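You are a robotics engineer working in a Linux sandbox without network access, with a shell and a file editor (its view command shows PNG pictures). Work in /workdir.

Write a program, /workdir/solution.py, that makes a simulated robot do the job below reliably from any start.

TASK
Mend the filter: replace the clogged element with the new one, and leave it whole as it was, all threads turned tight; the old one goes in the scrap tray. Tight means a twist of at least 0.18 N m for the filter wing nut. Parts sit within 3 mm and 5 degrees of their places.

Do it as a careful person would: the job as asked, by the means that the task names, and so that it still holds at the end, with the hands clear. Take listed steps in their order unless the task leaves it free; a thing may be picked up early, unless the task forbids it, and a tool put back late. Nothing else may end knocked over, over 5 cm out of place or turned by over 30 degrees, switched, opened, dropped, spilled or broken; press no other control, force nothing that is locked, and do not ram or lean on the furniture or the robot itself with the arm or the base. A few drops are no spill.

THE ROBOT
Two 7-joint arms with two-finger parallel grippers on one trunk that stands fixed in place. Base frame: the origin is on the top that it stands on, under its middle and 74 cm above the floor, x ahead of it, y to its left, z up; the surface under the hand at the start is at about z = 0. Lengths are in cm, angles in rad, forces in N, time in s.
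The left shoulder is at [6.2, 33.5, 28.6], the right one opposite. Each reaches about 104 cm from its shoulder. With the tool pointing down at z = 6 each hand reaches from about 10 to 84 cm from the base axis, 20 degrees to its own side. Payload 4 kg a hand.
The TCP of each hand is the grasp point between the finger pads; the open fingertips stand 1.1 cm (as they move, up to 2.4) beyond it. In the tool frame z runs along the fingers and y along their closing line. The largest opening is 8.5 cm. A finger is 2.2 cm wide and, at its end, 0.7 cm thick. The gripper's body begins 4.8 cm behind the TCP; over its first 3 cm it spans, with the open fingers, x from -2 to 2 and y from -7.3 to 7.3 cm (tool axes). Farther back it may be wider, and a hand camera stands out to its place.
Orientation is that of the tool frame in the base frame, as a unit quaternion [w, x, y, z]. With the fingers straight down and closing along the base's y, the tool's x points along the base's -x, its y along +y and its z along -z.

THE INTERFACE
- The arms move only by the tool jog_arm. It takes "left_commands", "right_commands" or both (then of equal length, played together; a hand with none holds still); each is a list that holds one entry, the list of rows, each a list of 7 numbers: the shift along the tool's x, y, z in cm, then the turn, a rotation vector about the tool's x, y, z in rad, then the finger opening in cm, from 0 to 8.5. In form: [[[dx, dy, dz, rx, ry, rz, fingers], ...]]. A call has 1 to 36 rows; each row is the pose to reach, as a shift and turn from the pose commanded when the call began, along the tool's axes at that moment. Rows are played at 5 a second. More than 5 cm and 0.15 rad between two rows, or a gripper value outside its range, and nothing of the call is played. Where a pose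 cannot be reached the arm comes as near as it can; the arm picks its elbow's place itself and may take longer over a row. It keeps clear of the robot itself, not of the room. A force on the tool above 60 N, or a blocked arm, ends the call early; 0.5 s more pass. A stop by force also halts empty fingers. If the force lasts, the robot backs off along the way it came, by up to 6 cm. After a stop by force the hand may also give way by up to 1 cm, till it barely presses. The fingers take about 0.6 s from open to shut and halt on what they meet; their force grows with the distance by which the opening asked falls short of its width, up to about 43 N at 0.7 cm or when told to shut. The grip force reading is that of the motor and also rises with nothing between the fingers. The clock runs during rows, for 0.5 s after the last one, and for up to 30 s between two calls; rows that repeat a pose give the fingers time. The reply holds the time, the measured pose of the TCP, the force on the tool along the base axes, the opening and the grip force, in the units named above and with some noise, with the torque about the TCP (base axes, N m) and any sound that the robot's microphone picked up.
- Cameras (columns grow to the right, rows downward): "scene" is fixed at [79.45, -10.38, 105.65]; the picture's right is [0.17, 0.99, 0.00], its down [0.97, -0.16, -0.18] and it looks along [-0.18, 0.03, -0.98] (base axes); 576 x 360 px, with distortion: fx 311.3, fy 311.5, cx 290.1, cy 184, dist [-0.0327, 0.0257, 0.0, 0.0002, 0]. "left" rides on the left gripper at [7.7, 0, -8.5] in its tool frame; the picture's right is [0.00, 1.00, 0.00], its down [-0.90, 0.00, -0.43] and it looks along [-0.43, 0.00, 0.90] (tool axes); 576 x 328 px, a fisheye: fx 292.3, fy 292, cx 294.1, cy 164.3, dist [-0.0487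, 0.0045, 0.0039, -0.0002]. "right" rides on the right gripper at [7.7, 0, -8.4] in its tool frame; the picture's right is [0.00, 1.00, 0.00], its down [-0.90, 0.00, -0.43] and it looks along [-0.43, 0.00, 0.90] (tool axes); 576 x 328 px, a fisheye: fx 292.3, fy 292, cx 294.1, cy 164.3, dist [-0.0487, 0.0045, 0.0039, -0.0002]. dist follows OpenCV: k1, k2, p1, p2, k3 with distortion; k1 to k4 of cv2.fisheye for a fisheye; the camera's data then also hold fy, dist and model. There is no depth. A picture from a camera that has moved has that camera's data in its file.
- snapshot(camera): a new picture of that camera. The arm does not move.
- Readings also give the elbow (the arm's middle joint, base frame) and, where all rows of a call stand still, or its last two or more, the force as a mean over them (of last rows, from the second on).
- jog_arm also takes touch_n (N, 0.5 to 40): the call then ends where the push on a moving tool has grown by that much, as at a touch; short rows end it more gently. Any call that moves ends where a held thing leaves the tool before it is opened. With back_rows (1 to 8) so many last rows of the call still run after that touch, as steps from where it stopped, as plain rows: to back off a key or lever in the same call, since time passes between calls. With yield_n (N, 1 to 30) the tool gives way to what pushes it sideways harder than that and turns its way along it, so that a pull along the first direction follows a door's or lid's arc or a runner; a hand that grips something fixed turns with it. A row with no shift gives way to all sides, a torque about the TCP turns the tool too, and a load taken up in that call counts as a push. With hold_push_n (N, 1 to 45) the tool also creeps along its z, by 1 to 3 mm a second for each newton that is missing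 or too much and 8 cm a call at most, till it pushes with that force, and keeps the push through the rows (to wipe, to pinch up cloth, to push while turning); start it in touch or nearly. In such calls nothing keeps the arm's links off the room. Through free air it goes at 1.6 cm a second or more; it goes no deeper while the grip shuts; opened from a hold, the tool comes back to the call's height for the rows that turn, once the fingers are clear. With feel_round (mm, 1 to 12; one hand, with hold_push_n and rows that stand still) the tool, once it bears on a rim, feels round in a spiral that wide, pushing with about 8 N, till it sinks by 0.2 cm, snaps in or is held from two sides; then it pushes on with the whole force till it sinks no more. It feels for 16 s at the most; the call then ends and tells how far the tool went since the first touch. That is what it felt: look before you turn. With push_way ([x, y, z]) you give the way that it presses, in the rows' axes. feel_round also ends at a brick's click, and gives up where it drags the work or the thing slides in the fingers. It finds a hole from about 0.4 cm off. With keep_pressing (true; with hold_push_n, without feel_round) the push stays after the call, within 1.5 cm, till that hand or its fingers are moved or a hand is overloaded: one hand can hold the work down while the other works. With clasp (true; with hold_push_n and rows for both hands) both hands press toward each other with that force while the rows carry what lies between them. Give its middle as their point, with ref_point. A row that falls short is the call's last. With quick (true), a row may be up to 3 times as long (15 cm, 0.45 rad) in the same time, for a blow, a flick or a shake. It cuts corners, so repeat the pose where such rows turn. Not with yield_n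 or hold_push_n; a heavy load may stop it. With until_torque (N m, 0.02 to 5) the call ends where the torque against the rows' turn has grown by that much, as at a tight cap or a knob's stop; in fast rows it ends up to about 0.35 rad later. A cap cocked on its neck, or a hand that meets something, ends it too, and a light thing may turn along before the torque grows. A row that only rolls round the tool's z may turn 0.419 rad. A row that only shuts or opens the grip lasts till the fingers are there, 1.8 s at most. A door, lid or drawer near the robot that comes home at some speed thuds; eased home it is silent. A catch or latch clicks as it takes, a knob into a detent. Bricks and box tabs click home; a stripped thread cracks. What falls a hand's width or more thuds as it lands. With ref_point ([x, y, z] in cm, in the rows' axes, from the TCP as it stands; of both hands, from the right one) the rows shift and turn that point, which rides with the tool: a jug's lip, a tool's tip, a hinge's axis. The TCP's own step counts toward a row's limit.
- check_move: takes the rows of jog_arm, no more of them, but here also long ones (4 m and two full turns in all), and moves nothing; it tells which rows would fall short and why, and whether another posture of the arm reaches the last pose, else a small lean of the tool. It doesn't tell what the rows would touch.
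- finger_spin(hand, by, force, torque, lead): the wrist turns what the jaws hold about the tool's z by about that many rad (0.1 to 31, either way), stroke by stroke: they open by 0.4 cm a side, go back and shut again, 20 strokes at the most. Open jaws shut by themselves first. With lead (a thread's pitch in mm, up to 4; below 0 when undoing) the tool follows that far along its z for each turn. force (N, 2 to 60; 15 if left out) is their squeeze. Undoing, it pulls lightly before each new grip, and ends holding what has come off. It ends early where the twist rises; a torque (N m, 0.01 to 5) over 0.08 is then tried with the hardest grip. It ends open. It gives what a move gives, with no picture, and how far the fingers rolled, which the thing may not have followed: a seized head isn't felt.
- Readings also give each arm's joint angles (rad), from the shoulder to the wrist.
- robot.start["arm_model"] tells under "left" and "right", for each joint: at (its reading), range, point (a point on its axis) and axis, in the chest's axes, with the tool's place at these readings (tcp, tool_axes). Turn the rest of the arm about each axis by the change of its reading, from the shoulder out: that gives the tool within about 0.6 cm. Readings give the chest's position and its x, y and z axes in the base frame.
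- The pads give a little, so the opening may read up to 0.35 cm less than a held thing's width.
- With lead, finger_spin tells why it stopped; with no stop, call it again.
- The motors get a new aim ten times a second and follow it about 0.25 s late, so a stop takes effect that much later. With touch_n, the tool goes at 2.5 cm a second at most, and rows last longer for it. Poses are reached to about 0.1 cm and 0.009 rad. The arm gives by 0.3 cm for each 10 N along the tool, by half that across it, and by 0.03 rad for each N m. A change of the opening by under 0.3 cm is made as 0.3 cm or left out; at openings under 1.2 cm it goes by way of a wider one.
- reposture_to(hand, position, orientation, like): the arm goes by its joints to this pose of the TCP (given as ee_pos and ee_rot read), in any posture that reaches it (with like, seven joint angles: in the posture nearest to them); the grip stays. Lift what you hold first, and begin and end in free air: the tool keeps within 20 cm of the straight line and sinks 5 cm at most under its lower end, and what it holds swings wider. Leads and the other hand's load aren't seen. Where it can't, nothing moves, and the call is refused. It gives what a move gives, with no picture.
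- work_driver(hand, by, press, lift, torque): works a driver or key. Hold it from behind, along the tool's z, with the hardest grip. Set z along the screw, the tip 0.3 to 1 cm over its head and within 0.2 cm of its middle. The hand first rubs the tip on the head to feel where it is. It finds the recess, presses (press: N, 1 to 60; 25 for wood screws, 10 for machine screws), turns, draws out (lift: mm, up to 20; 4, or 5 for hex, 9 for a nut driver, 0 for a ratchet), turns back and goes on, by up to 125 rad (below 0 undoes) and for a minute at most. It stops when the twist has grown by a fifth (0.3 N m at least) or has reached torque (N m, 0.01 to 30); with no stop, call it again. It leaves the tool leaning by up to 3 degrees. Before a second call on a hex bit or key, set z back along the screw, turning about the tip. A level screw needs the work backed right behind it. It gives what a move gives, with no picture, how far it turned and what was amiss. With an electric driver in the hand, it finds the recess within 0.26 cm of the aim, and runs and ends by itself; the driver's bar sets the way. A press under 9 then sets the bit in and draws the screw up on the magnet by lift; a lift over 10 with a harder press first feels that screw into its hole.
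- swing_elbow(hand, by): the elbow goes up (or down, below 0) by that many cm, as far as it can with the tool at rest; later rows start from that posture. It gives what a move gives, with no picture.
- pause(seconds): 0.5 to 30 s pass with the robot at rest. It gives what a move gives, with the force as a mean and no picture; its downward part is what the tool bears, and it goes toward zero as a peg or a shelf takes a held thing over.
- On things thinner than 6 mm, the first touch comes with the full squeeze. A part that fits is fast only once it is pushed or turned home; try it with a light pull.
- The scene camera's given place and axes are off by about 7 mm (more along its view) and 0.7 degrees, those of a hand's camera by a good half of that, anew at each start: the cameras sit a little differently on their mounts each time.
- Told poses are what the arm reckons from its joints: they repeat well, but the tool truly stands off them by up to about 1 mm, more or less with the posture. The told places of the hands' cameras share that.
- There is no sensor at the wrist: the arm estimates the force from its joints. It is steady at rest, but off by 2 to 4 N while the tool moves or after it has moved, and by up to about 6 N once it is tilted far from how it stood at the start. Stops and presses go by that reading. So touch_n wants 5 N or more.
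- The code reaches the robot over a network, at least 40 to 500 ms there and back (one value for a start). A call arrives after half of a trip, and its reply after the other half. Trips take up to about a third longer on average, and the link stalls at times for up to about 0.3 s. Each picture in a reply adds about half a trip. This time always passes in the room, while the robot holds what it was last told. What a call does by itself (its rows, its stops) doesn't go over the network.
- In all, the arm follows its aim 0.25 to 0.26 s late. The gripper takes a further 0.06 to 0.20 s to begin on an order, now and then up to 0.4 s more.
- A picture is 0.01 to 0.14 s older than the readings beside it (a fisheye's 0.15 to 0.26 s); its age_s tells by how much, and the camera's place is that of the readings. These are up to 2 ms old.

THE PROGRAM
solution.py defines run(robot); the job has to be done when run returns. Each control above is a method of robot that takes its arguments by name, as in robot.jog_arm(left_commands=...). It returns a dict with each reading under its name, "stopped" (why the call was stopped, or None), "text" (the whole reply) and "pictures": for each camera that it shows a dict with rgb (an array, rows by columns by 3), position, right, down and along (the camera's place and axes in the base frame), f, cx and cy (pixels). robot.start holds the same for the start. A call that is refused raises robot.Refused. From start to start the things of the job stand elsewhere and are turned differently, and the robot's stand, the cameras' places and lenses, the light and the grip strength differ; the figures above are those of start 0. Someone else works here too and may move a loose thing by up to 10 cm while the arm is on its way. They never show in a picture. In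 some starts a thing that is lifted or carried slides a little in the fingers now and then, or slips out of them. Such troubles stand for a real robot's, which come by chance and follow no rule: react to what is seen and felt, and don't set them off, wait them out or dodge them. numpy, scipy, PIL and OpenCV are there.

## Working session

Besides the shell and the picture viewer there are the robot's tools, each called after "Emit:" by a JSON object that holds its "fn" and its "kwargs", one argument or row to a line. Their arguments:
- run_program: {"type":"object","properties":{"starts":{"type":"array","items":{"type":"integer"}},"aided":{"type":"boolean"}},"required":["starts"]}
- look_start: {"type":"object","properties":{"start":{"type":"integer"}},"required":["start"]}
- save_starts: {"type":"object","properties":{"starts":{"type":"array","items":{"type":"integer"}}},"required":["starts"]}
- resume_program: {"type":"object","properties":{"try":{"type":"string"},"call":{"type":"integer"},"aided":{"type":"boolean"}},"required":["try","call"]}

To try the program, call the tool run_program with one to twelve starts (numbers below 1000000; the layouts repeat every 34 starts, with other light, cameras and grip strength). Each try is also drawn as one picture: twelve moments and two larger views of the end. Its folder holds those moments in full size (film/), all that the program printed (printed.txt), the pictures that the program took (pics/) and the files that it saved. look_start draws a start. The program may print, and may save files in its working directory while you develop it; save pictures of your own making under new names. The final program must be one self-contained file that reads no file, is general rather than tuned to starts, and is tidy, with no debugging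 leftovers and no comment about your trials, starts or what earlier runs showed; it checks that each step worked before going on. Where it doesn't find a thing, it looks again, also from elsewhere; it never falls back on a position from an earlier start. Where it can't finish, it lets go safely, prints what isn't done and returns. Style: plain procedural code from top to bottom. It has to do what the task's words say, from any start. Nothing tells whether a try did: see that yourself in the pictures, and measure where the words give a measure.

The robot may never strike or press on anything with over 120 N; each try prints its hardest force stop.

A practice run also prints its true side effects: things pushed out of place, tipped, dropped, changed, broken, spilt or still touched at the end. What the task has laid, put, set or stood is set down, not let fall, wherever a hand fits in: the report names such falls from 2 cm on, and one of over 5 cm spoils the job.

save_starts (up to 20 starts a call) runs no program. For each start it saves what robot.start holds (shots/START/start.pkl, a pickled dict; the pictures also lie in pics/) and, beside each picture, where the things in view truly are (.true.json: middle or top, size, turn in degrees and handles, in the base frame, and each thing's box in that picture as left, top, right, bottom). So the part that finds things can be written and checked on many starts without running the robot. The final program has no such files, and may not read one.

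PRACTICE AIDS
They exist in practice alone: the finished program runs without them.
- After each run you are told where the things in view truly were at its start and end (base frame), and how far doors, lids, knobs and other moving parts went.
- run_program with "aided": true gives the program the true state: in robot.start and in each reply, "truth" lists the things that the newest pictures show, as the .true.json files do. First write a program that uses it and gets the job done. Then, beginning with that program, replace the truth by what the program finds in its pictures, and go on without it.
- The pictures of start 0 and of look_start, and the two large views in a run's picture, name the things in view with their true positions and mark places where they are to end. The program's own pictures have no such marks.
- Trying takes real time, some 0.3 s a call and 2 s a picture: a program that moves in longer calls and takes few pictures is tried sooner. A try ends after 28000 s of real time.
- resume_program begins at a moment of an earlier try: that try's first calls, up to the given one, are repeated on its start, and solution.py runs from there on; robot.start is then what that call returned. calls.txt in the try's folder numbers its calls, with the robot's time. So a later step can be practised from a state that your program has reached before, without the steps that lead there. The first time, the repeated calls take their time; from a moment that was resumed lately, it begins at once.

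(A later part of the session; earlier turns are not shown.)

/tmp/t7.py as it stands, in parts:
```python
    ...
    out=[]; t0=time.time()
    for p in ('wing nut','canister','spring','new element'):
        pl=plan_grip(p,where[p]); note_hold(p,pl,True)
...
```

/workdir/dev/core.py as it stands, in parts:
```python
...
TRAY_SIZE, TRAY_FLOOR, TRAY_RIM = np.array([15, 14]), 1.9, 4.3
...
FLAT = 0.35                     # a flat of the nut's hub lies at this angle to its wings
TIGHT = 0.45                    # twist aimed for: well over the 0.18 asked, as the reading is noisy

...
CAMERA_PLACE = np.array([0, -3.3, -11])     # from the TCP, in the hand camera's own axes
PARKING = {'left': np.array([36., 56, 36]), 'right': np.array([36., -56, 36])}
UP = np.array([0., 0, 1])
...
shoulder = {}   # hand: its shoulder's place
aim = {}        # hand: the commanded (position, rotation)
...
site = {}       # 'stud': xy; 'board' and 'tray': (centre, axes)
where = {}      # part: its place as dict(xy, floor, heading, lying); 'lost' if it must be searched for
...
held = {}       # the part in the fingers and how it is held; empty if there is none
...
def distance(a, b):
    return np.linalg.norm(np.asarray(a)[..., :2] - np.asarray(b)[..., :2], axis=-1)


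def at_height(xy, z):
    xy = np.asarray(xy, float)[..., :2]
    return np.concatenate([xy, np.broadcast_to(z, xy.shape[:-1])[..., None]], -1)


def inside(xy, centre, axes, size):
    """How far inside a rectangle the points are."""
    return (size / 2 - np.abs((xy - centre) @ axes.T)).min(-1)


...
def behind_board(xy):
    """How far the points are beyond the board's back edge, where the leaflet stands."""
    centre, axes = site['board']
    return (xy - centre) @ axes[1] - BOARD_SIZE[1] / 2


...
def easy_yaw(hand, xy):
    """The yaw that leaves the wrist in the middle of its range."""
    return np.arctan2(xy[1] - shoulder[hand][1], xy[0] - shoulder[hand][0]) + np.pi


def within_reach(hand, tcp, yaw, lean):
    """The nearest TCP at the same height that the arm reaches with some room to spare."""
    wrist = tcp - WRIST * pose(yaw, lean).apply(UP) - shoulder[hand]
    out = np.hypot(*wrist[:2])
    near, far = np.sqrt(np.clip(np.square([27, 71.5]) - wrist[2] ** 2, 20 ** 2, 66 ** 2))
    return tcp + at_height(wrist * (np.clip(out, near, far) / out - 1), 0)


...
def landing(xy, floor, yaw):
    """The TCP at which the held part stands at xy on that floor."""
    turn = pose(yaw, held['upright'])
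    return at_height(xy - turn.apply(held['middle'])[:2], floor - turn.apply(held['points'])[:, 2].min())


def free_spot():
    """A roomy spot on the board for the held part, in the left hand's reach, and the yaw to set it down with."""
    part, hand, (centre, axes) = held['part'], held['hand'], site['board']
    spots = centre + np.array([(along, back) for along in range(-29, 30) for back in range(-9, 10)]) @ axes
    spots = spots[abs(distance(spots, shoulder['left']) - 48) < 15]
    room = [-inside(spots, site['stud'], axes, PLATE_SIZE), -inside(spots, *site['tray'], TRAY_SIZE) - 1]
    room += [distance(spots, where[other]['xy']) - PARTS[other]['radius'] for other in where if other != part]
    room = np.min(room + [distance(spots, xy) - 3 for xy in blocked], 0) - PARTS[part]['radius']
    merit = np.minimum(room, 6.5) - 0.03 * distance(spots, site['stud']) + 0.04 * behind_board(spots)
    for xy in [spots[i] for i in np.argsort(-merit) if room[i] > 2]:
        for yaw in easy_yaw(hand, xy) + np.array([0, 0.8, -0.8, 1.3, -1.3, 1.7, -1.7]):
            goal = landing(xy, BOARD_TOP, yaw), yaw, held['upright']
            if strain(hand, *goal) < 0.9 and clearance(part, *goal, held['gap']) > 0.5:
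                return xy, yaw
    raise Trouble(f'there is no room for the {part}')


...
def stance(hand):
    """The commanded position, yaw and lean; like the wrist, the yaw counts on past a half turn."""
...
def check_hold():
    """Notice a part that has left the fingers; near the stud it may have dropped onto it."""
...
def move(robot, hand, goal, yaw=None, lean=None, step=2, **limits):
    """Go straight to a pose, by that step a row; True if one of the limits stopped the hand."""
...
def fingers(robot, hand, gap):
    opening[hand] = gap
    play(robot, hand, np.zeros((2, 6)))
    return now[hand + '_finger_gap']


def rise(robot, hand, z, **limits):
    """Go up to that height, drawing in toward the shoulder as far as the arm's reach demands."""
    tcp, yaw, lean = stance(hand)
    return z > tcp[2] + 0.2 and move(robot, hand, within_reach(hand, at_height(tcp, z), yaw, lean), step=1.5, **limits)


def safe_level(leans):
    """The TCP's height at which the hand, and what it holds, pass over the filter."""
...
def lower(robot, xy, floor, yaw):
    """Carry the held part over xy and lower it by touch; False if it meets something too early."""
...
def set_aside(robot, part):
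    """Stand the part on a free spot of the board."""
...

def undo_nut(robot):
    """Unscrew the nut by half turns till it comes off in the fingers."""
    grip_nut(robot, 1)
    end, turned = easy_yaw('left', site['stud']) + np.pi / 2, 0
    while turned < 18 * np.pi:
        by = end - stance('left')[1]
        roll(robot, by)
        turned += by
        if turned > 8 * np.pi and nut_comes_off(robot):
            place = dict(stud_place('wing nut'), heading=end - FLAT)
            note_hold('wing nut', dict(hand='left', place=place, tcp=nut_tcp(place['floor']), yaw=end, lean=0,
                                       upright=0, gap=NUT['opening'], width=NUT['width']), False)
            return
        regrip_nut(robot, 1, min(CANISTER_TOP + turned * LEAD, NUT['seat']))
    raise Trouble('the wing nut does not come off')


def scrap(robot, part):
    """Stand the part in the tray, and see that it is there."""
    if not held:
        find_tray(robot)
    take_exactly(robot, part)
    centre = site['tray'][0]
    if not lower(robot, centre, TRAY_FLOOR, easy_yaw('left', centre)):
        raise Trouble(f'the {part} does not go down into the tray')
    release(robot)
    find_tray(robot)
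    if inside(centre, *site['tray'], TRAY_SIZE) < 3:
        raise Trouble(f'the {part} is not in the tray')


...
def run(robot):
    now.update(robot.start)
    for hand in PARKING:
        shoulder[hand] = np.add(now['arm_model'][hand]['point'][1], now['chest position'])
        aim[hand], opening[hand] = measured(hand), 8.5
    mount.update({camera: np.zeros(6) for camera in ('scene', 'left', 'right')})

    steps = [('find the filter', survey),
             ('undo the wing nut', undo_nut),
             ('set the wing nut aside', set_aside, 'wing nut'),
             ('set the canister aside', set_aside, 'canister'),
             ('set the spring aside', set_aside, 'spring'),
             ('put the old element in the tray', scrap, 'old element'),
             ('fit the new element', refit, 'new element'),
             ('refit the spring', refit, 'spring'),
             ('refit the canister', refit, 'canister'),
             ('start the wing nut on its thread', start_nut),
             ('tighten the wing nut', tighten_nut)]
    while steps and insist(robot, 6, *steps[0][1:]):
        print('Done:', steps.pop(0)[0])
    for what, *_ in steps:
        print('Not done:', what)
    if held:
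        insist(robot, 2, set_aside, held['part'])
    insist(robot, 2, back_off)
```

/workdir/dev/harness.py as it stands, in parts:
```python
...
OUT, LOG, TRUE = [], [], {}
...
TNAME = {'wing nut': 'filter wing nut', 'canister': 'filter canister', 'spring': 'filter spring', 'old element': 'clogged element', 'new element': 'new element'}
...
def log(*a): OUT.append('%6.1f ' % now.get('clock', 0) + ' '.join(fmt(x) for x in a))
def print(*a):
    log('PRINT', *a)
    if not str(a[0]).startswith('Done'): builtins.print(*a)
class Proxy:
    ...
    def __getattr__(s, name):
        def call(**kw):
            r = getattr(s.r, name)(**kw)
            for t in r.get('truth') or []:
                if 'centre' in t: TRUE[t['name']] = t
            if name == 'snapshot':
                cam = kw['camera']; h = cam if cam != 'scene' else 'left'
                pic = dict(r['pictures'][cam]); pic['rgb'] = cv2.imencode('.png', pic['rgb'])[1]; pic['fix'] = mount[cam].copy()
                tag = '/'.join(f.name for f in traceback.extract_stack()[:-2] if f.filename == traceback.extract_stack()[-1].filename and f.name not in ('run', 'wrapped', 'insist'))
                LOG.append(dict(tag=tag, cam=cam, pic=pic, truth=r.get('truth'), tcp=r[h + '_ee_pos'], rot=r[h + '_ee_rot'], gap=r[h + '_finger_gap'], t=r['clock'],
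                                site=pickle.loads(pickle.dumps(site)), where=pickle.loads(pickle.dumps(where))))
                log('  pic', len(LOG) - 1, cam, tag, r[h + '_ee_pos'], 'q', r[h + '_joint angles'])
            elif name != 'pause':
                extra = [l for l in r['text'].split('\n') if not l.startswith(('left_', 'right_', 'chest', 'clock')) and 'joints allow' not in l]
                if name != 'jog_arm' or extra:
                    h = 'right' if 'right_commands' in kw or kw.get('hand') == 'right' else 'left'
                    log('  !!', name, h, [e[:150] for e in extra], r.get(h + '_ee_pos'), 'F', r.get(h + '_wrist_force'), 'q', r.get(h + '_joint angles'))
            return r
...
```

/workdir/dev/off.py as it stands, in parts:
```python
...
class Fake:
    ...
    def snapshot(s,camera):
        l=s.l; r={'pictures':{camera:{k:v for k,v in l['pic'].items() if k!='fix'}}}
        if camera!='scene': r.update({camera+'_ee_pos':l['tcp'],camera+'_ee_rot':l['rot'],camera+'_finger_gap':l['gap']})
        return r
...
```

```bash
cd /workdir; python - <<'E'
s=open('dev/core.py').read()
s=s.replace("""    spots = spots[abs(distance(spots, shoulder['left']) - 48) < 15]
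""","""    spots = spots[abs(distance(spots, shoulder['left']) - 48) < 17]
""")
s=s.replace("if room[i] > 2]","if room[i] > 1]")
s=s.replace("""    centre = site['tray'][0]
    if not lower(robot, centre, TRAY_FLOOR, easy_yaw('left', centre)):""","""    yaw = easy_yaw('left', site['tray'][0])
    centre = within_reach('left', landing(site['tray'][0], TRAY_FLOOR, yaw), yaw, 0)[:2]
    if not lower(robot, centre, TRAY_FLOOR, yaw):""")
open('dev/core.py','w').write(s)
E
python /tmp/t7.py | awk '{print}' | sort -u -k2,5 ; python /tmp/t7.py | grep -c NOROOM; cat dev/core.py dev/harness.py > solution.py
```

```text
1 F 43/68 tray 26 0.63 [-17.   9.]0.0 [-16.  -2.]0.0 [-0.  9.]0.0 left lean 0.15 dyaw 0.0 [-8.  9.]0.0 0.1s
8 F 47/56 tray 23 inf [-17.   9.]0.0 [-18.  -3.]0.0 [0. 9.]0.0 left lean 0.00 dyaw 0.0 [8. 9.]0.0 0.1s
27 F 47/72 tray 30 0.55 [-15.   7.]0.0 [-0.  9.]0.0 [14. -9.]0.0 left lean 0.00 dyaw 0.0 [-17.  -5.]0.0 0.1s
3 F 51/51 tray 28 0.59 [0. 9.]0.0 [-9.  9.]0.0 [9. 9.]0.0 right lean 0.00 dyaw 0.0 [14. -9.]0.0 0.1s
4 F 51/79 tray 31 0.53 [-0.  9.]0.0 [-9.  9.]0.0 [9. 9.]0.0 left lean 0.15 dyaw 0.0 [-14.  -5.]0.0 0.1s
7 F 52/56 tray 28 0.60 [0. 9.]0.0 [-9.  9.]0.0 [9. 9.]0.0 right lean 0.00 dyaw 0.0 [14. -9.]0.0 0.1s
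19 F 54/69 tray 42 0.37 [-17.   9.]0.0 [-29.   6.]0.0 [-16.  -1.]0.0 left lean 0.15 dyaw 0.0 [-0.  9.]0.0 0.1s
20 F 56/52 tray 33 0.50 [0. 9.]0.0 [9. 9.]0.0 [-8.  9.]0.0 left lean 0.00 dyaw 0.4 [14. -9.]0.0 0.1s
10 F 57/57 tray 33 0.50 [0. 9.]0.0 [9. 9.]0.0 [-8.  9.]0.0 right lean 0.00 dyaw 0.0 [14. -9.]0.0 0.1s
15 F 58/55 tray 39 0.41 [-17.   9.]0.0 [-0.  9.]0.0 [-14.   1.]0.0 right lean 0.00 dyaw 0.0 [-9.  9.]0.8 0.1s
5 F 59/62 tray 43 0.37 [-17.   9.]0.0 [-14.  -0.]0.0 [-0.  9.]0.0 left lean 0.30 dyaw 0.0 [-8.  9.]0.0 0.1s
0 F 65/57 tray 46 0.34 [0. 9.]0.0 [-9.  9.]0.0 [9. 9.]0.0 NOROOM right 0.1s
8
```

```bash
cd /workdir; python - <<'E'
s=open('dev/core.py').read()
s=s.replace("""    merit = np.minimum(room, 6.5) - 0.03 * distance(spots, site['stud']) + 0.04 * behind_board(spots)
""","""    merit = np.minimum(room, 6) - 0.03 * distance(spots, site['stud']) + 0.02 * behind_board(spots)
    merit += 0.7 * (distance(spots, shoulder['right']) > 64)    # leaves room where both hands reach
""")
s=s.replace("""def undo_nut(robot):""","""def bring_near(robot, part):
    \"\"\"Move the part into the left hand's upright reach, if it is beyond that.\"\"\"
    if held or where[part].get('lost') or distance(where[part]['xy'], shoulder['left']) > 65.5:
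        set_aside(robot, part)


def undo_nut(robot):""")
s=s.replace("""             ('undo the wing nut', undo_nut),""","""             ('bring the new element within reach', bring_near, 'new element'),
             ('undo the wing nut', undo_nut),""")
open('dev/core.py','w').write(s)
E
sed -i "s/for p in ('wing nut','canister','spring','new element')/for p in ('new element','wing nut','canister','spring')/" /tmp/t7.py
python /tmp/t7.py | sort -u -k2,5 ; python /tmp/t7.py | grep -c NOROOM; cat dev/core.py dev/harness.py > solution.py
```

```text
1 F 43/68 tray 26 0.63 left lean 0.15 dyaw 0.0 [-17.   9.]0.0 [-16.  -2.]0.0 [-23.  -9.]0.0 [-7.  9.]0.0 0.1s
8 F 47/56 tray 23 inf left lean 0.00 dyaw 0.0 [-17.   9.]0.0 [-16.  -2.]0.0 [16. -9.]0.0 [0. 9.]0.0 0.1s
27 F 47/72 tray 30 0.55 left lean 0.00 dyaw 0.0 [-17.   1.]0.0 [-15.  -9.]0.0 [-2.  9.]0.0 [-12.   9.]0.0 0.1s
3 F 51/51 tray 28 0.59 right lean 0.00 dyaw 0.0 [0. 9.]0.8 [-9.  9.]0.0 [9. 9.]0.0 [14. -9.]0.0 0.1s
4 F 51/79 tray 31 0.53 left lean 0.15 dyaw 0.0 [-14.  -5.]0.0 [-0.  9.]0.0 [-9.  9.]0.0 [8. 9.]0.0 0.1s
7 F 52/56 tray 28 0.60 right lean 0.00 dyaw 0.0 [21. -9.]0.0 [0. 9.]0.0 [-9.  9.]0.0 [9. 9.]0.0 0.1s
19 F 54/69 tray 42 0.37 left lean 0.15 dyaw 0.0 [-17.   9.]0.0 [-16.  -2.]0.0 [-29.   6.]0.0 [5. 9.]0.8 0.1s
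20 F 56/52 tray 33 0.50 left lean 0.00 dyaw 0.4 [0. 9.]0.0 [9. 9.]0.0 [14. -9.]0.0 [-8.  9.]0.0 0.1s
10 F 57/57 tray 33 0.50 right lean 0.00 dyaw 0.0 [0. 9.]0.8 [9. 9.]0.0 [26. -9.]0.0 [14. -9.]0.0 0.1s
15 F 58/55 tray 39 0.41 right lean 0.00 dyaw 0.0 [-17.   9.]0.0 [14. -9.]0.0 [-0.  9.]0.0 [23. -9.]0.0 0.1s
5 F 59/62 tray 43 0.37 left lean 0.30 dyaw 0.0 [-17.   9.]0.0 [-14.  -0.]0.0 [14. -9.]0.0 [-0.  9.]0.0 0.1s
0 F 65/57 tray 46 0.34 right lean 0.00 dyaw 0.0 [0. 9.]0.0 [14. -9.]0.0 [23. -9.]0.0 [-9.  9.]0.0 0.1s
0
```

Emit:
{"fn": "run_program", "kwargs": {
  "starts": [0,32],
  "aided": true
}}

```text
start 0: the program ran to its end; ended at 23 s after 8 calls; force stops 0; side effects: none; picture: runs/017_start0/film.png
truly, at the start (base frame, cm): new element middle [68.3, -20.9, 4.6], turned 29.0 degrees; filter canister middle [56.5, -7.0, 10.5], turned 90.0 degrees; filter wing nut middle [56.5, -7.0, 16.6], turned 90.0 degrees; scrap tray top [48.5, 16.5, 1.9], turned 90.0 degrees; oil filter leaflet middle [22.6, -1.7, 13.3], turned 79.0 degrees; scrap tray middle [48.5, 16.5, 2.9], turned 90.0 degrees; oil filter base middle [56.5, -7.0, 8.9], turned 90.0 degrees; oil filter parts board middle [53.5, -7.0, 1.1], turned 90.0 degrees
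truly, at the end (base frame, cm): new element middle [68.3, -20.9, 4.6], turned 29.0 degrees; filter canister middle [56.5, -7.0, 10.5], turned 90.0 degrees; filter wing nut middle [56.5, -7.0, 16.6], turned 90.0 degrees; scrap tray top [48.5, 16.5, 1.9], turned 90.0 degrees
ist
    step(robot, *parts)
    ~~~~^^^^^^^^^^^^^^^
  File "solution.py", line 889, in survey
    pics = [look(robot, 'scene')]
            ~~~~^^^^^^^^^^^^^^^^
  File "solution.py", line 219, in look
    now.update(robot.snapshot(camera=camera))
               ~~~~~~~~~~~~~~^^^^^^^^^^^^^^^
  File "solution.py", line 1080, in call
    LOG.append(dict(tag=tag, cam=cam, pic=pic, truth=r.get('truth'), tcp=r[h + '_ee_pos'], rot=r[h + '_ee_rot'], gap=r[h + '_finger_gap'], t=r['clock'],
                                                                         ~^^^^^^^^^^^^^^^
KeyError: 'left_ee_pos'

start 32: the program ran to its end; ended at 32 s after 10 calls; force stops 0; side effects: none; picture: runs/017_start32/film.png
truly, at the start (base frame, cm): new element middle [67.0, 33.1, 4.6], turned 71.0 degrees; filter canister middle [52.0, 21.5, 10.5], turned 180.0 degrees; filter wing nut middle [52.0, 21.5, 16.6], turned 180.0 degrees; scrap tray top [28.5, 13.5, 1.9], turned 180.0 degrees; scrap tray middle [28.5, 13.5, 2.9], turned 180.0 degrees; oil filter leaflet middle [53.9, -15.8, 13.3], turned 167.0 degrees; oil filter base middle [52.0, 21.5, 8.9], turned 180.0 degrees; oil filter parts board middle [52.0, 18.5, 1.1], turned 180.0 degrees
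truly, at the end (base frame, cm): new element middle [67.0, 33.1, 4.6], turned 71.0 degrees; filter canister middle [52.0, 21.5, 10.5], turned 180.0 degrees; filter wing nut middle [52.0, 21.5, 16.6], turned 180.0 degrees; scrap tray top [28.5, 13.5, 1.9], turned 180.0 degrees
ist
    step(robot, *parts)
    ~~~~^^^^^^^^^^^^^^^
  File "solution.py", line 889, in survey
    pics = [look(robot, 'scene')]
            ~~~~^^^^^^^^^^^^^^^^
  File "solution.py", line 219, in look
    now.update(robot.snapshot(camera=camera))
               ~~~~~~~~~~~~~~^^^^^^^^^^^^^^^
  File "solution.py", line 1080, in call
    LOG.append(dict(tag=tag, cam=cam, pic=pic, truth=r.get('truth'), tcp=r[h + '_ee_pos'], rot=r[h + '_ee_rot'], gap=r[h + '_finger_gap'], t=r['clock'],
                                                                         ~^^^^^^^^^^^^^^^
KeyError: 'left_ee_pos'
```

```bash
cd /workdir; python - <<'E'
s=open('dev/harness.py').read()
s=s.replace("""                cam = kw['camera']; h""","""                r = {**now, **r}; cam = kw['camera']; h""")
open('dev/harness.py','w').write(s)
E
cat dev/core.py dev/harness.py > solution.py
```

```text
(no output)
```

Emit:
{"fn": "run_program", "kwargs": {
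  "starts": [0,32],
  "aided": true
}}

```text
start 0: the program ran to its end; ended at 735 s after 379 calls; force stops 0; side effects: none; picture: runs/018_start0/film.png
truly, at the start (base frame, cm): new element middle [68.3, -20.9, 4.6], turned 29.0 degrees; filter canister middle [56.5, -7.0, 10.5], turned 90.0 degrees; filter wing nut middle [56.5, -7.0, 16.6], turned 90.0 degrees; scrap tray top [48.5, 16.5, 1.9], turned 90.0 degrees; oil filter leaflet middle [22.6, -1.7, 13.3], turned 79.0 degrees; scrap tray middle [48.5, 16.5, 2.9], turned 90.0 degrees; oil filter base middle [56.5, -7.0, 8.9], turned 90.0 degrees; oil filter parts board middle [53.5, -7.0, 1.1], turned 90.0 degrees
truly, at the end (base frame, cm): filter canister middle [56.5, -6.9, 10.5], turned 89.0 degrees; filter wing nut middle [56.5, -7.0, 16.6], turned -98.0 degrees; clogged element middle [48.6, 16.4, 5.0], turned 107.0 degrees; scrap tray top [48.5, 16.5, 1.9], turned 90.0 degrees
The wing nut is tight at about 0.45 N m.

start 32: the program ran to its end; ended at 657 s after 338 calls; force stops 0; side effects: none; picture: runs/018_start32/film.png
truly, at the start (base frame, cm): new element middle [67.0, 33.1, 4.6], turned 71.0 degrees; filter canister middle [52.0, 21.5, 10.5], turned 180.0 degrees; filter wing nut middle [52.0, 21.5, 16.6], turned 180.0 degrees; scrap tray top [28.5, 13.5, 1.9], turned 180.0 degrees; scrap tray middle [28.5, 13.5, 2.9], turned 180.0 degrees; oil filter leaflet middle [53.9, -15.8, 13.3], turned 167.0 degrees; oil filter base middle [52.0, 21.5, 8.9], turned 180.0 degrees; oil filter parts board middle [52.0, 18.5, 1.1], turned 180.0 degrees
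truly, at the end (base frame, cm): filter canister middle [52.1, 21.5, 10.5], turned -173.0 degrees; filter wing nut middle [52.0, 21.5, 16.6], turned -72.0 degrees; clogged element middle [28.5, 13.4, 5.0], turned 153.0 degrees; scrap tray top [28.5, 13.5, 1.9], turned 180.0 degrees
The wing nut is tight at about 0.47 N m.
```

```bash
cd /workdir; grep -v "fingers\|  pic" runs/018_start0/out.txt | cut -c1-260 | sed 's/the commanded pose is now the measured one//' | awk 'NR<=150'
```

```text
  19.0   !! reposture_to right () (35.98 -56.01 35.96) F (2.10 0.70 1.10) q (-0.67 0.16 -0.01 1.52 -0.00 1.47 0.00)
  23.2 lay_out {stud=(55.94 -6.56) board=((52.94 -6.56) ((-0.00 1.00) (-1.00 -0.00))) tray=((47.44 16.94) ((-0.00 1.00) (-1.00 -0.00)))} -> True
  33.6 face_centre (pic wing nut (56.56 -6.96 16.80) 15.50) -> (56.73 -6.78 16.80) TRUE (56.50 -7.00 16.60) 1.57 0
  37.4 face_centre (pic wing nut (56.73 -6.78 16.80) 15.50) -> (56.39 -6.72 16.80) TRUE (56.50 -7.00 16.60) 1.57 0
  38.9 face_centre (pic wing nut (56.53 -6.93 16.80) 15.50) -> (56.45 -6.77 16.80) TRUE (56.50 -7.00 16.60) 1.57 0
  42.7 face_centre (pic wing nut (56.50 -6.93 16.80) 15.50) -> (56.48 -6.95 16.80) TRUE (56.50 -7.00 16.60) 1.57 0
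  46.5 face_centre (pic wing nut (56.49 -6.93 16.80) 15.50) -> (56.45 -6.99 16.80) TRUE (56.50 -7.00 16.60) 1.57 0
  48.3 face_centre (pic wing nut (56.46 -6.94 16.80) 15.50) -> (56.54 -6.93 16.80) TRUE (56.50 -7.00 16.60) 1.57 0
  48.3 calibrate (right) -> (56.48 -6.94)
  69.0 face_centre (pic wing nut (56.96 -6.56 16.80) 15.50) -> (56.90 -6.41 16.80) TRUE (56.50 -7.00 16.60) 1.57 0
  72.8 face_centre (pic wing nut (56.90 -6.41 16.80) 15.50) -> (55.94 -6.62 16.80) TRUE (56.50 -7.00 16.60) 1.57 0
  74.6 face_centre (pic wing nut (56.53 -7.02 16.80) 15.50) -> (56.34 -7.10 16.80) TRUE (56.50 -7.00 16.60) 1.57 0
  78.4 face_centre (pic wing nut (56.53 -7.01 16.80) 15.50) -> (56.44 -7.01 16.80) TRUE (56.50 -7.00 16.60) 1.57 0
  82.2 face_centre (pic wing nut (56.50 -6.98 16.80) 15.50) -> (56.51 -6.87 16.80) TRUE (56.50 -7.00 16.60) 1.57 0
  84.0 face_centre (pic wing nut (56.52 -6.95 16.80) 15.50) -> (56.55 -6.94 16.80) TRUE (56.50 -7.00 16.60) 1.57 0
  84.0 calibrate (left) -> (56.52 -6.95)
  84.0 spot (pic new element (56.52 -6.95) 45) -> {xy=(68.44 -21.01) floor=0.00 lying=False heading=0.00 score=0.49 edges=0.51} TRUE (68.30 -20.90 4.60) 0.51 0
  84.0 PRINT Done: find the filter
  84.0 plan_grip (new element {xy=(68.44 -21.01) floor=0.00 lying=False heading=0.00 score=0.49 edges=0.51}) -> {cost=-0.07 hand=right tcp=(68.44 -21.01 6.30) yaw=3.33 lean=0 upright=0 gap=7.80 width=5.25} TRUE (68.30 -20.90 4.60) 0.51 0
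 105.0 spot (pic new element (68.44 -21.01) 4.68) -> {xy=(68.24 -20.97) floor=1.50 lying=False heading=0.00 score=0.65 edges=0.59} TRUE (68.30 -20.90 4.60) 0.51 0
 105.0 face_centre (pic new element (68.24 -20.97) 1.50) -> (68.24 -20.86 7.70) TRUE (68.30 -20.90 4.60) 0.51 0
 105.0 plan_grip (new element {xy=(68.24 -20.86) floor=1.50 lying=False heading=0.00 score=0.65 edges=0.59}) -> {cost=-0.08 hand=right tcp=(68.24 -20.86 7.80) yaw=3.34 lean=0 upright=0 gap=7.80 width=5.25} TRUE (68.30 -20.90 4.60) 0.51 0
 112.1 descend (right (68.24 -20.86 7.80)) -> -0.02
 115.8 grip (new element {xy=(68.24 -20.86) floor=1.50 lying=False heading=0.00 score=0.65 edges=0.59}) -> True TRUE (68.30 -20.90 7.10) 0.51 0
 115.8 free_spot () -> ((44.52 -6.99) 3.74)
 126.2   !! jog_arm right (stopped in row 14 (right hand): the force on the tool changed by as much as was asked; the commanded pose now lies on the row's line, as far along as ) (44.53 -6.94 7.84) F (0.60 -0.10 1.10) q (0.44 0.67 -0.24 1.75 0.22 0.75 -0.18)
 129.5 descend (right (44.52 -6.99 7.80) 1) -> 0.04
 133.5 PRINT Done: bring the new element within reach
 160.8 descend (left (56.52 -6.95 18.10)) -> 0.01
 250.3   !! jog_arm left (stopped in row 6 (left hand): the force on the tool changed by as much as was asked; the commanded pose now lies on the row's line, as far along as th) (56.51 -6.96 18.65) F (-2.50 2.80 -0.30) q (1.00 1.05 1.07 0.83 -0.86 1.60 -1.18)
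 253.2 nut_comes_off () -> False
 263.8   !! jog_arm left (stopped in row 6 (left hand): the force on the tool changed by as much as was asked; the commanded pose now lies on the row's line, as far along as th) (56.51 -6.96 18.68) F (-0.50 1.10 -0.80) q (0.99 1.03 1.00 0.83 -0.81 1.58 -1.21)
 266.7 nut_comes_off () -> False
 277.3   !! jog_arm left (stopped in row 6 (left hand): the force on the tool changed by as much as was asked; the commanded pose now lies on the row's line, as far along as th) (56.52 -6.95 18.73) F (0.00 0.70 -1.80) q (0.99 1.03 1.00 0.83 -0.81 1.58 -1.21)
 280.1 nut_comes_off () -> False
 292.5 nut_comes_off () -> True
 292.5 PRINT Done: undo the wing nut
 292.5 spot (pic new element (44.52 -6.99) 13) -> {xy=(49.38 2.58) floor=1.50 lying=True heading=5.55 score=0.20 edges=0.19} TRUE (44.60 -6.90 4.60) 0.91 0
 292.5 free_spot () -> ((62.47 7.09) 2.70)
 302.4   !! jog_arm left (stopped in row 15 (left hand): the force on the tool changed by as much as was asked; the commanded pose now lies on the row's line, as far along as t) (62.45 7.06 4.01) F (-1.30 0.00 -0.50) q (0.74 1.08 0.71 1.14 -0.68 1.15 0.40)
 306.1 descend (left (62.47 7.09 4.05) 1) -> -0.04
 310.7 PRINT Done: set the wing nut aside
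 310.7 plan_grip (canister {xy=(56.52 -6.95) floor=5.50 heading=0 lying=False}) -> {cost=-0.82 hand=left tcp=(56.52 -6.95 16.60) yaw=2.46 lean=0 upright=0 gap=6 width=2.90} TRUE (56.50 -7.00 10.50) 1.57 0
 314.1 plan_grip (canister {xy=(56.52 -6.95) floor=5.50 heading=0.00 lying=False}) -> {cost=-0.82 hand=left tcp=(56.52 -6.95 16.60) yaw=2.46 lean=0 upright=0 gap=6 width=2.90} TRUE (56.50 -7.00 10.50) 1.57 0
 320.3 descend (left (56.52 -6.95 16.60)) -> -0.01
 323.5 grip (canister {xy=(56.52 -6.95) floor=5.50 heading=0.00 lying=False}) -> True TRUE (56.60 -7.00 13.00) 1.57 0
 323.5 spot (pic new element (44.52 -6.99) 13) -> {xy=(51.49 -12.26) floor=2.30 lying=True heading=0.88 score=0.26 edges=0.17} TRUE (44.60 -6.90 4.60) 0.91 0
 323.5 free_spot () -> ((62.43 16.09) 2.84)
 334.1   !! jog_arm left (stopped in row 16 (left hand): the force on the tool changed by as much as was asked; the commanded pose now lies on the row's line, as far along as t) (62.51 16.07 12.60) F (1.20 0.10 -3.90) q (0.65 0.91 0.76 1.23 -0.61 1.23 0.41)
 337.8 descend (left (62.43 16.09 12.60) 1) -> -0.00
 341.0 PRINT Done: set the canister aside
 341.0 plan_grip (spring {xy=(56.52 -6.95) floor=11.70 heading=0 lying=False}) -> {cost=-0.81 hand=left tcp=(56.52 -6.95 14.25) yaw=2.46 lean=0 upright=0 gap=5 width=2.40}
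 345.2 plan_grip (spring {xy=(56.52 -6.95) floor=11.70 heading=0.00 lying=False}) -> {cost=-0.81 hand=left tcp=(56.52 -6.95 14.25) yaw=2.46 lean=0 upright=0 gap=5 width=2.40} TRUE (56.50 -7.00 12.60) 1.57 0
 352.4 descend (left (56.52 -6.95 14.25)) -> 0.04
 355.6 grip (spring {xy=(56.52 -6.95) floor=11.70 heading=0.00 lying=False}) -> True TRUE (56.50 -7.00 15.10) 1.57 1
 355.6 spot (pic canister (62.43 16.09) 13) -> {xy=(62.24 16.24) floor=1.50 lying=False heading=0.00 score=0.61 edges=0.55} TRUE (62.50 16.00 6.50) 1.95 0
 355.6 spot (pic new element (44.52 -6.99) 13) -> {xy=(52.44 -12.29) floor=1.50 lying=True heading=1.61 score=0.27 edges=0.19} TRUE (44.60 -6.90 4.60) 0.91 0
 355.6 free_spot () -> ((44.56 -15.99) 2.23)
 365.2   !! jog_arm left (stopped in row 12 (left hand): the force on the tool changed by as much as was asked; the commanded pose now lies on the row's line, as far along as t) (44.56 -15.97 4.09) F (-0.90 0.20 1.10) q (1.17 1.05 0.61 1.13 -0.59 1.12 0.36)
 368.1 descend (left (44.56 -15.99 3.92) 1) -> 0.17
 372.7 PRINT Done: set the spring aside
 379.5 plan_grip (old element {xy=(56.52 -6.95) floor=5.50 heading=0 lying=False}) -> {cost=-0.80 hand=left tcp=(56.52 -6.95 11.80) yaw=2.46 lean=0 upright=0 gap=7.80 width=5.25} TRUE (56.50 -7.00 8.60) 1.57 0
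 384.5 plan_grip (old element {xy=(56.52 -6.95) floor=5.50 heading=0.00 lying=False}) -> {cost=-0.80 hand=left tcp=(56.52 -6.95 11.80) yaw=2.46 lean=0 upright=0 gap=7.80 width=5.25} TRUE (56.50 -7.00 8.60) 1.57 0
 392.6 descend (left (56.52 -6.95 11.80)) -> 0.05
 396.3 grip (old element {xy=(56.52 -6.95) floor=5.50 heading=0.00 lying=False}) -> True TRUE (56.50 -7.10 11.00) 1.57 0
 405.7   !! jog_arm left (stopped in row 13 (left hand): the force on the tool changed by as much as was asked; the commanded pose now lies on the row's line, as far along as t) (48.59 16.50 8.27) F (0.70 1.80 -0.70) q (0.83 0.72 0.73 1.80 -0.62 0.86 0.57)
 408.9 descend (left (48.52 16.55 8.20) 1) -> 0.07
 416.9 PRINT Done: put the old element in the tray
 416.9 plan_grip (new element {xy=(44.52 -6.99) floor=1.50 lying=False heading=0.41}) -> {cost=-0.73 hand=left tcp=(44.52 -6.99 7.80) yaw=2.33 lean=0 upright=0 gap=7.80 width=5.25} TRUE (44.60 -6.90 4.60) 0.91 0
 422.6 spot (pic new element (44.52 -6.99) 4.68) -> {xy=(44.59 -6.90) floor=1.50 lying=False heading=0.00 score=0.65 edges=0.58} TRUE (44.60 -6.90 4.60) 0.91 0
 422.6 face_centre (pic new element (44.59 -6.90) 1.50) -> (44.65 -6.92 7.70) TRUE (44.60 -6.90 4.60) 0.91 0
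 422.6 plan_grip (new element {xy=(44.65 -6.92) floor=1.50 lying=False heading=0.00 score=0.65 edges=0.58}) -> {cost=-0.73 hand=left tcp=(44.65 -6.92 7.80) yaw=2.33 lean=0 upright=0 gap=7.80 width=5.25} TRUE (44.60 -6.90 4.60) 0.91 0
 429.8 descend (left (44.65 -6.92 7.80)) -> -0.03
 431.7 face_centre (pic new element (44.65 -6.91 7.79) 1.49) -> (44.64 -6.88 7.69) TRUE (44.60 -6.90 4.60) 0.91 0
 433.7 grip (new element {xy=(44.65 -6.92) floor=1.50 lying=False heading=0.00 score=0.65 edges=0.58}) -> True TRUE (44.60 -6.90 7.10) 0.91 0
 444.3   !! jog_arm left (stopped in row 15 (left hand): the force on the tool changed by as much as was asked; the commanded pose now lies on the row's line, as far along as t) (56.49 -6.99 11.80) F (-0.40 1.10 0.40) q (0.92 1.02 0.66 0.94 -0.56 1.34 0.29)
 447.9 descend (left (56.52 -6.95 11.80) 1) -> 0.00
 451.5 face_centre (pic new element (56.52 -6.95) 5.50) -> (56.52 -7.04 11.70) TRUE (56.50 -7.00 8.60) 1.05 0
 451.5 PRINT Done: fit the new element
 451.5 plan_grip (spring {xy=(44.56 -15.99) floor=1.50 lying=False heading=-0.23}) -> {cost=-0.76 hand=left tcp=(44.56 -15.99 4.05) yaw=2.23 lean=0 upright=0 gap=5 width=2.40} TRUE (44.50 -16.00 2.40) 1.33 0
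 456.4 spot (pic spring (44.56 -15.99) 3.25) -> {xy=(44.53 -16.04) floor=1.50 lying=False heading=0.00 score=0.48 edges=0.30} TRUE (44.50 -16.00 2.40) 1.33 0
 456.4 plan_grip (spring {xy=(44.53 -16.04) floor=1.50 lying=False heading=0.00 score=0.48 edges=0.30}) -> {cost=-0.76 hand=left tcp=(44.53 -16.04 4.05) yaw=2.23 lean=0 upright=0 gap=5 width=2.40} TRUE (44.50 -16.00 2.40) 1.33 0
 463.4 descend (left (44.53 -16.04 4.05)) -> 0.02
 466.6 grip (spring {xy=(44.53 -16.04) floor=1.50 lying=False heading=0.00 score=0.48 edges=0.30}) -> True TRUE (44.60 -16.00 4.90) 1.33 0
 475.4   !! jog_arm left (stopped in row 13 (left hand): the force on the tool changed by as much as was asked; the commanded pose now lies on the row's line, as far along as t) (56.57 -6.99 14.25) F (0.30 1.20 0.70) q (0.91 0.99 0.66 0.91 -0.55 1.38 0.28)
 478.7 descend (left (56.52 -6.95 14.12) 1) -> 0.13
 481.6 PRINT Done: refit the spring
 481.6 plan_grip (canister {xy=(62.43 16.09) floor=1.50 lying=False heading=0.38}) -> {cost=-0.78 hand=left tcp=(62.43 16.09 12.60) yaw=2.84 lean=0 upright=0 gap=6 width=2.90} TRUE (62.50 16.00 6.50) 1.95 0
 486.3 spot (pic canister (62.43 16.09) 5.75) -> {xy=(62.30 16.09) floor=1.50 lying=False heading=0.00 score=0.69 edges=0.58} TRUE (62.50 16.00 6.50) 1.95 0
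 486.3 face_centre (pic canister (62.30 16.09) 1.50) -> (62.50 16.01 11.50) TRUE (62.50 16.00 6.50) 1.95 0
 486.3 plan_grip (canister {xy=(62.50 16.01) floor=1.50 lying=False heading=0.00 score=0.69 edges=0.58}) -> {cost=-0.78 hand=left tcp=(62.50 16.01 12.60) yaw=2.84 lean=0 upright=0 gap=6 width=2.90} TRUE (62.50 16.00 6.50) 1.95 0
 492.9 descend (left (62.50 16.01 12.60)) -> 0.06
 494.3 face_centre (pic canister (62.54 16.05 12.65) 1.55) -> (62.47 16.11 11.55) TRUE (62.50 16.00 6.50) 1.95 0
 496.3 grip (canister {xy=(62.50 16.01) floor=1.50 lying=False heading=0.00 score=0.69 edges=0.58}) -> True TRUE (62.50 16.00 9.00) 1.95 0
 508.1   !! jog_arm left (stopped in row 14 (left hand): the force on the tool changed by as much as was asked; the commanded pose now lies on the row's line, as far along as t) (56.59 -6.99 16.67) F (-0.60 0.50 -2.80) q (0.90 0.97 0.65 0.85 -0.53 1.45 0.26)
 511.5 descend (left (56.52 -6.95 16.60) 1) -> 0.07
 514.3 face_centre (pic canister (56.52 -6.95) 5.50) -> (56.58 -7.01 15.50) TRUE (56.50 -7.00 10.50) 1.57 0
 514.3 PRINT Done: refit the canister
 514.3 plan_grip (wing nut {xy=(62.47 7.09) floor=1.50 lying=False heading=2.35}) -> {cost=-0.67 hand=left tcp=(62.47 7.09 4.05) yaw=2.00 lean=0 upright=0 gap=5.60 width=1.70} TRUE (62.40 7.00 2.70) -0.84 0
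 519.1 spot (pic wing nut (62.47 7.09) 4.30) -> {xy=(62.47 7.03) floor=1.50 lying=False heading=2.30 score=0.70 edges=0.49} TRUE (62.40 7.00 2.70) -0.84 0
 519.1 face_centre (pic wing nut (62.47 7.03) 1.50) -> (62.42 7.05 2.80) TRUE (62.40 7.00 2.70) -0.84 0
 519.1 plan_grip (wing nut {xy=(62.42 7.05) floor=1.50 lying=False heading=2.30 score=0.70 edges=0.49}) -> {cost=-0.65 hand=left tcp=(62.42 7.05 4.05) yaw=1.95 lean=0 upright=0 gap=5.60 width=1.70} TRUE (62.40 7.00 2.70) -0.84 0
 526.1 descend (left (62.42 7.05 4.05)) -> -0.09
 527.8 face_centre (pic wing nut (62.39 7.05 3.96) 1.41) -> (62.38 7.13 2.71) TRUE (62.40 7.00 2.70) -0.80 0
 529.7 grip (wing nut {xy=(62.42 7.05) floor=1.50 lying=False heading=2.30 score=0.70 edges=0.49}) -> True TRUE (62.40 7.00 5.20) -0.80 0
 538.1   !! jog_arm left (stopped in row 15 (left hand): the force on the tool changed by as much as was asked; the commanded pose now lies on the row's line, as far along as t) (56.55 -6.94 18.65) F (0.90 0.50 -0.90) q (0.96 1.01 0.91 0.83 -0.73 1.55 -1.23)
 541.6 descend (left (56.52 -6.95 18.70) 1) -> -0.05
 550.3 nut_comes_off () -> False
 552.9 PRINT Done: start the wing nut on its thread
 567.5 descend (left (56.52 -6.95 18.10)) -> -0.07
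 572.6 twist () -> -0.13
 699.9 twist () -> 0.17
 705.4 twist () -> 0.05
 712.3 twist () -> 0.40
 717.0 twist () -> -0.05
 718.4 face_centre (pic wing nut (56.52 -6.95) 15.50) -> (56.55 -6.91 16.80) TRUE (56.50 -7.00 16.60) -1.71 0
 718.4 PRINT The wing nut is tight at about 0.45 N m.
 718.4 PRINT Done: tighten the wing nut
 731.1   !! reposture_to left () (36.04 56.00 36.01) F (-0.60 0.10 -0.90) q (-0.61 0.16 0.05 1.51 -0.01 1.47 0.02)
 735.4 END {stud=(56.52 -6.95) board=((53.52 -6.95) ((-0.00 1.00) (-1.00 -0.00))) tray=((48.02 16.55) ((-0.00 1.00) (-1.00 -0.00)))} {scene=(-0.29 0.63 -0.12 0.00 0.00 0.00) left=(0.57 -0.21 0.92 -0.00 0.00 0.00) right=(-0.05 0.35 -0.46 0.00 0.00 0.00)}
```

View /workdir/runs/018_start0/film.png

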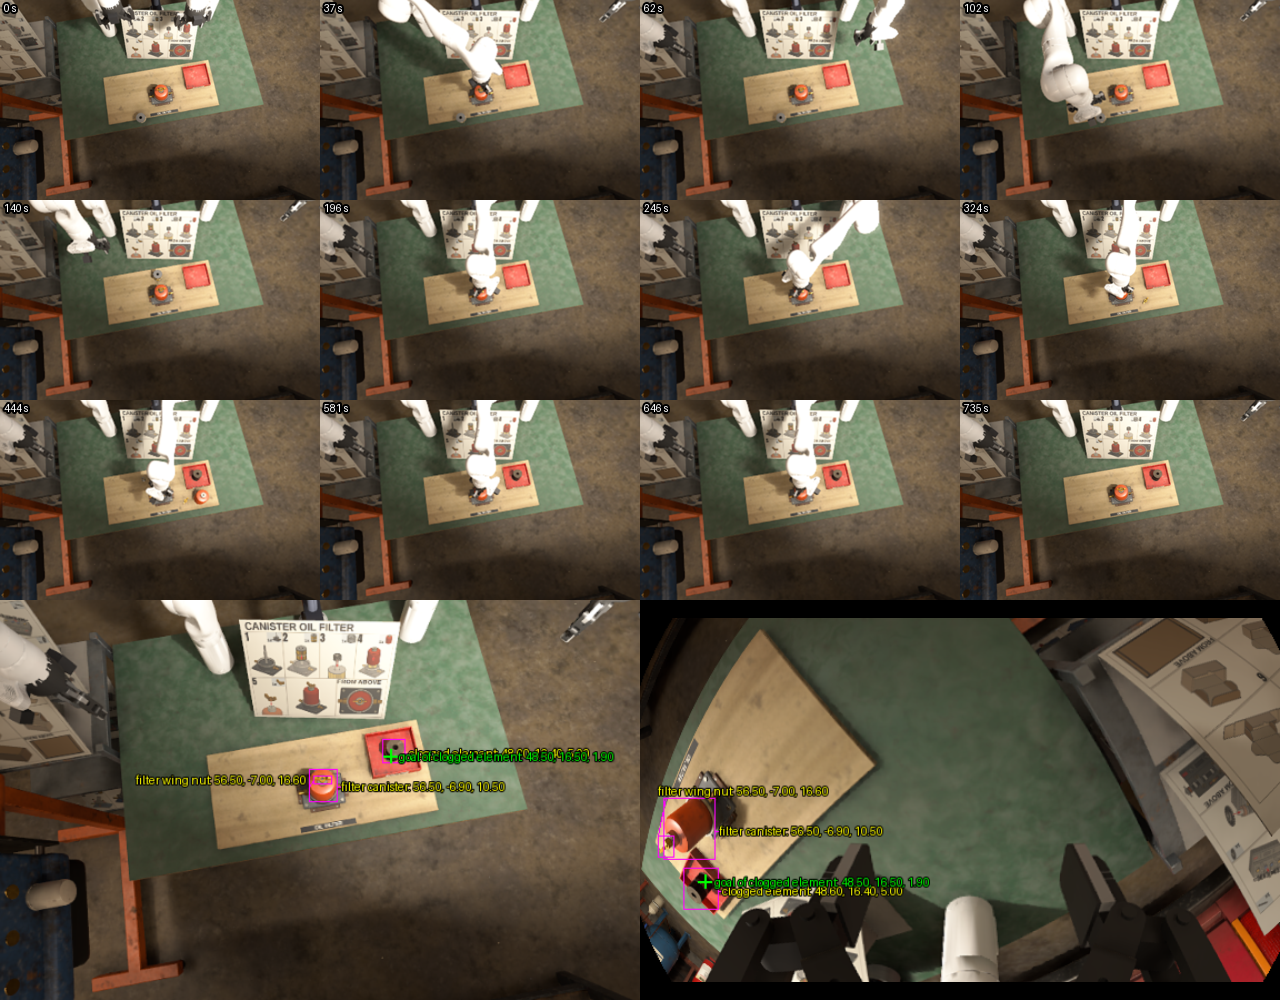

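```bash
cd /workdir; python - <<'E'
s=open('dev/core.py').read()
s=s.replace("np.array([36., 56, 36]), 'right': np.array([36., -56, 36])","np.array([44., 46, 35]), 'right': np.array([44., -46, 35])")
s=s.replace("TIGHT = 0.45 ","TIGHT = 0.6  ")
open('dev/core.py','w').write(s)
E
cat > dev/faults.py <<'E'
import zlib
RNG = []; PLAN = {}; COUNT = [0]
core_travel = travel
def travel(robot, hand, goal, yaw, lean):
    if not RNG:
        RNG.append(np.random.default_rng(zlib.crc32(robot.start['pictures']['scene']['rgb'].tobytes())))
        for k in RNG[0].choice(np.arange(11), NFAULT, replace=False): PLAN[int(k)] = RNG[0].choice(MODES)
    if held and held['hand'] == hand and held['upright'] == held['lean']:
        mode = PLAN.pop(COUNT[0], None); COUNT[0] += 1
        if mode:
            rng = RNG[0]; start, y0, l0 = stance(hand); level = max(start[2], goal[2], safe_level([l0]))
            u = rng.uniform(0, 1); part = held['part']
            if mode == 'slip':
                if rng.uniform() < 0.3: rise(robot, hand, start[2] + u * (level - start[2]))
                else:
                    rise(robot, hand, level); move(robot, hand, within_reach(hand, at_height(start + u * (goal - start), level), y0, l0), y0 + u * (yaw - y0), l0)
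            else:
                xy, _ = free_spot(); xy = xy + 0.5 * (site['board'][0] + 20 * np.sign((xy - site['stud']) @ site['board'][1][0]) * site['board'][1][0] * [1, 1] - xy) * (inside(xy, *site['tray'], TRAY_SIZE) < -12)
                y = easy_yaw(hand, xy) + rng.uniform(-1.5, 1.5); l = -0.95 if part in ('wing nut', 'spring') else -0.85
                core_travel(robot, hand, at_height(xy, 1.5 + (7.5 if part != 'canister' else 11.5)), y, l)
            log('FAULT', mode, part, 'u', u, aim[hand][0]); builtins.print('FAULT', mode, part)
            keep = dict(held); held.clear(); fingers(robot, hand, min(8.5, keep['width'] + 2.5)); rise(robot, hand, aim[hand][0][2] + 5); fingers(robot, hand, 0); held.update(keep)
            robot.pause(seconds=2); robot.snapshot(camera='scene'); t = TRUE[TNAME[part]]; log('FELL', t['centre'], t['tilt'])
            check_hold()
    core_travel(robot, hand, goal, yaw, lean)
E
(cat dev/core.py dev/harness.py; echo "NFAULT, MODES = 3, ['slip', 'topple']"; cat dev/faults.py) > solution.py; python -c "import solution"
```

```text
(no output)
```

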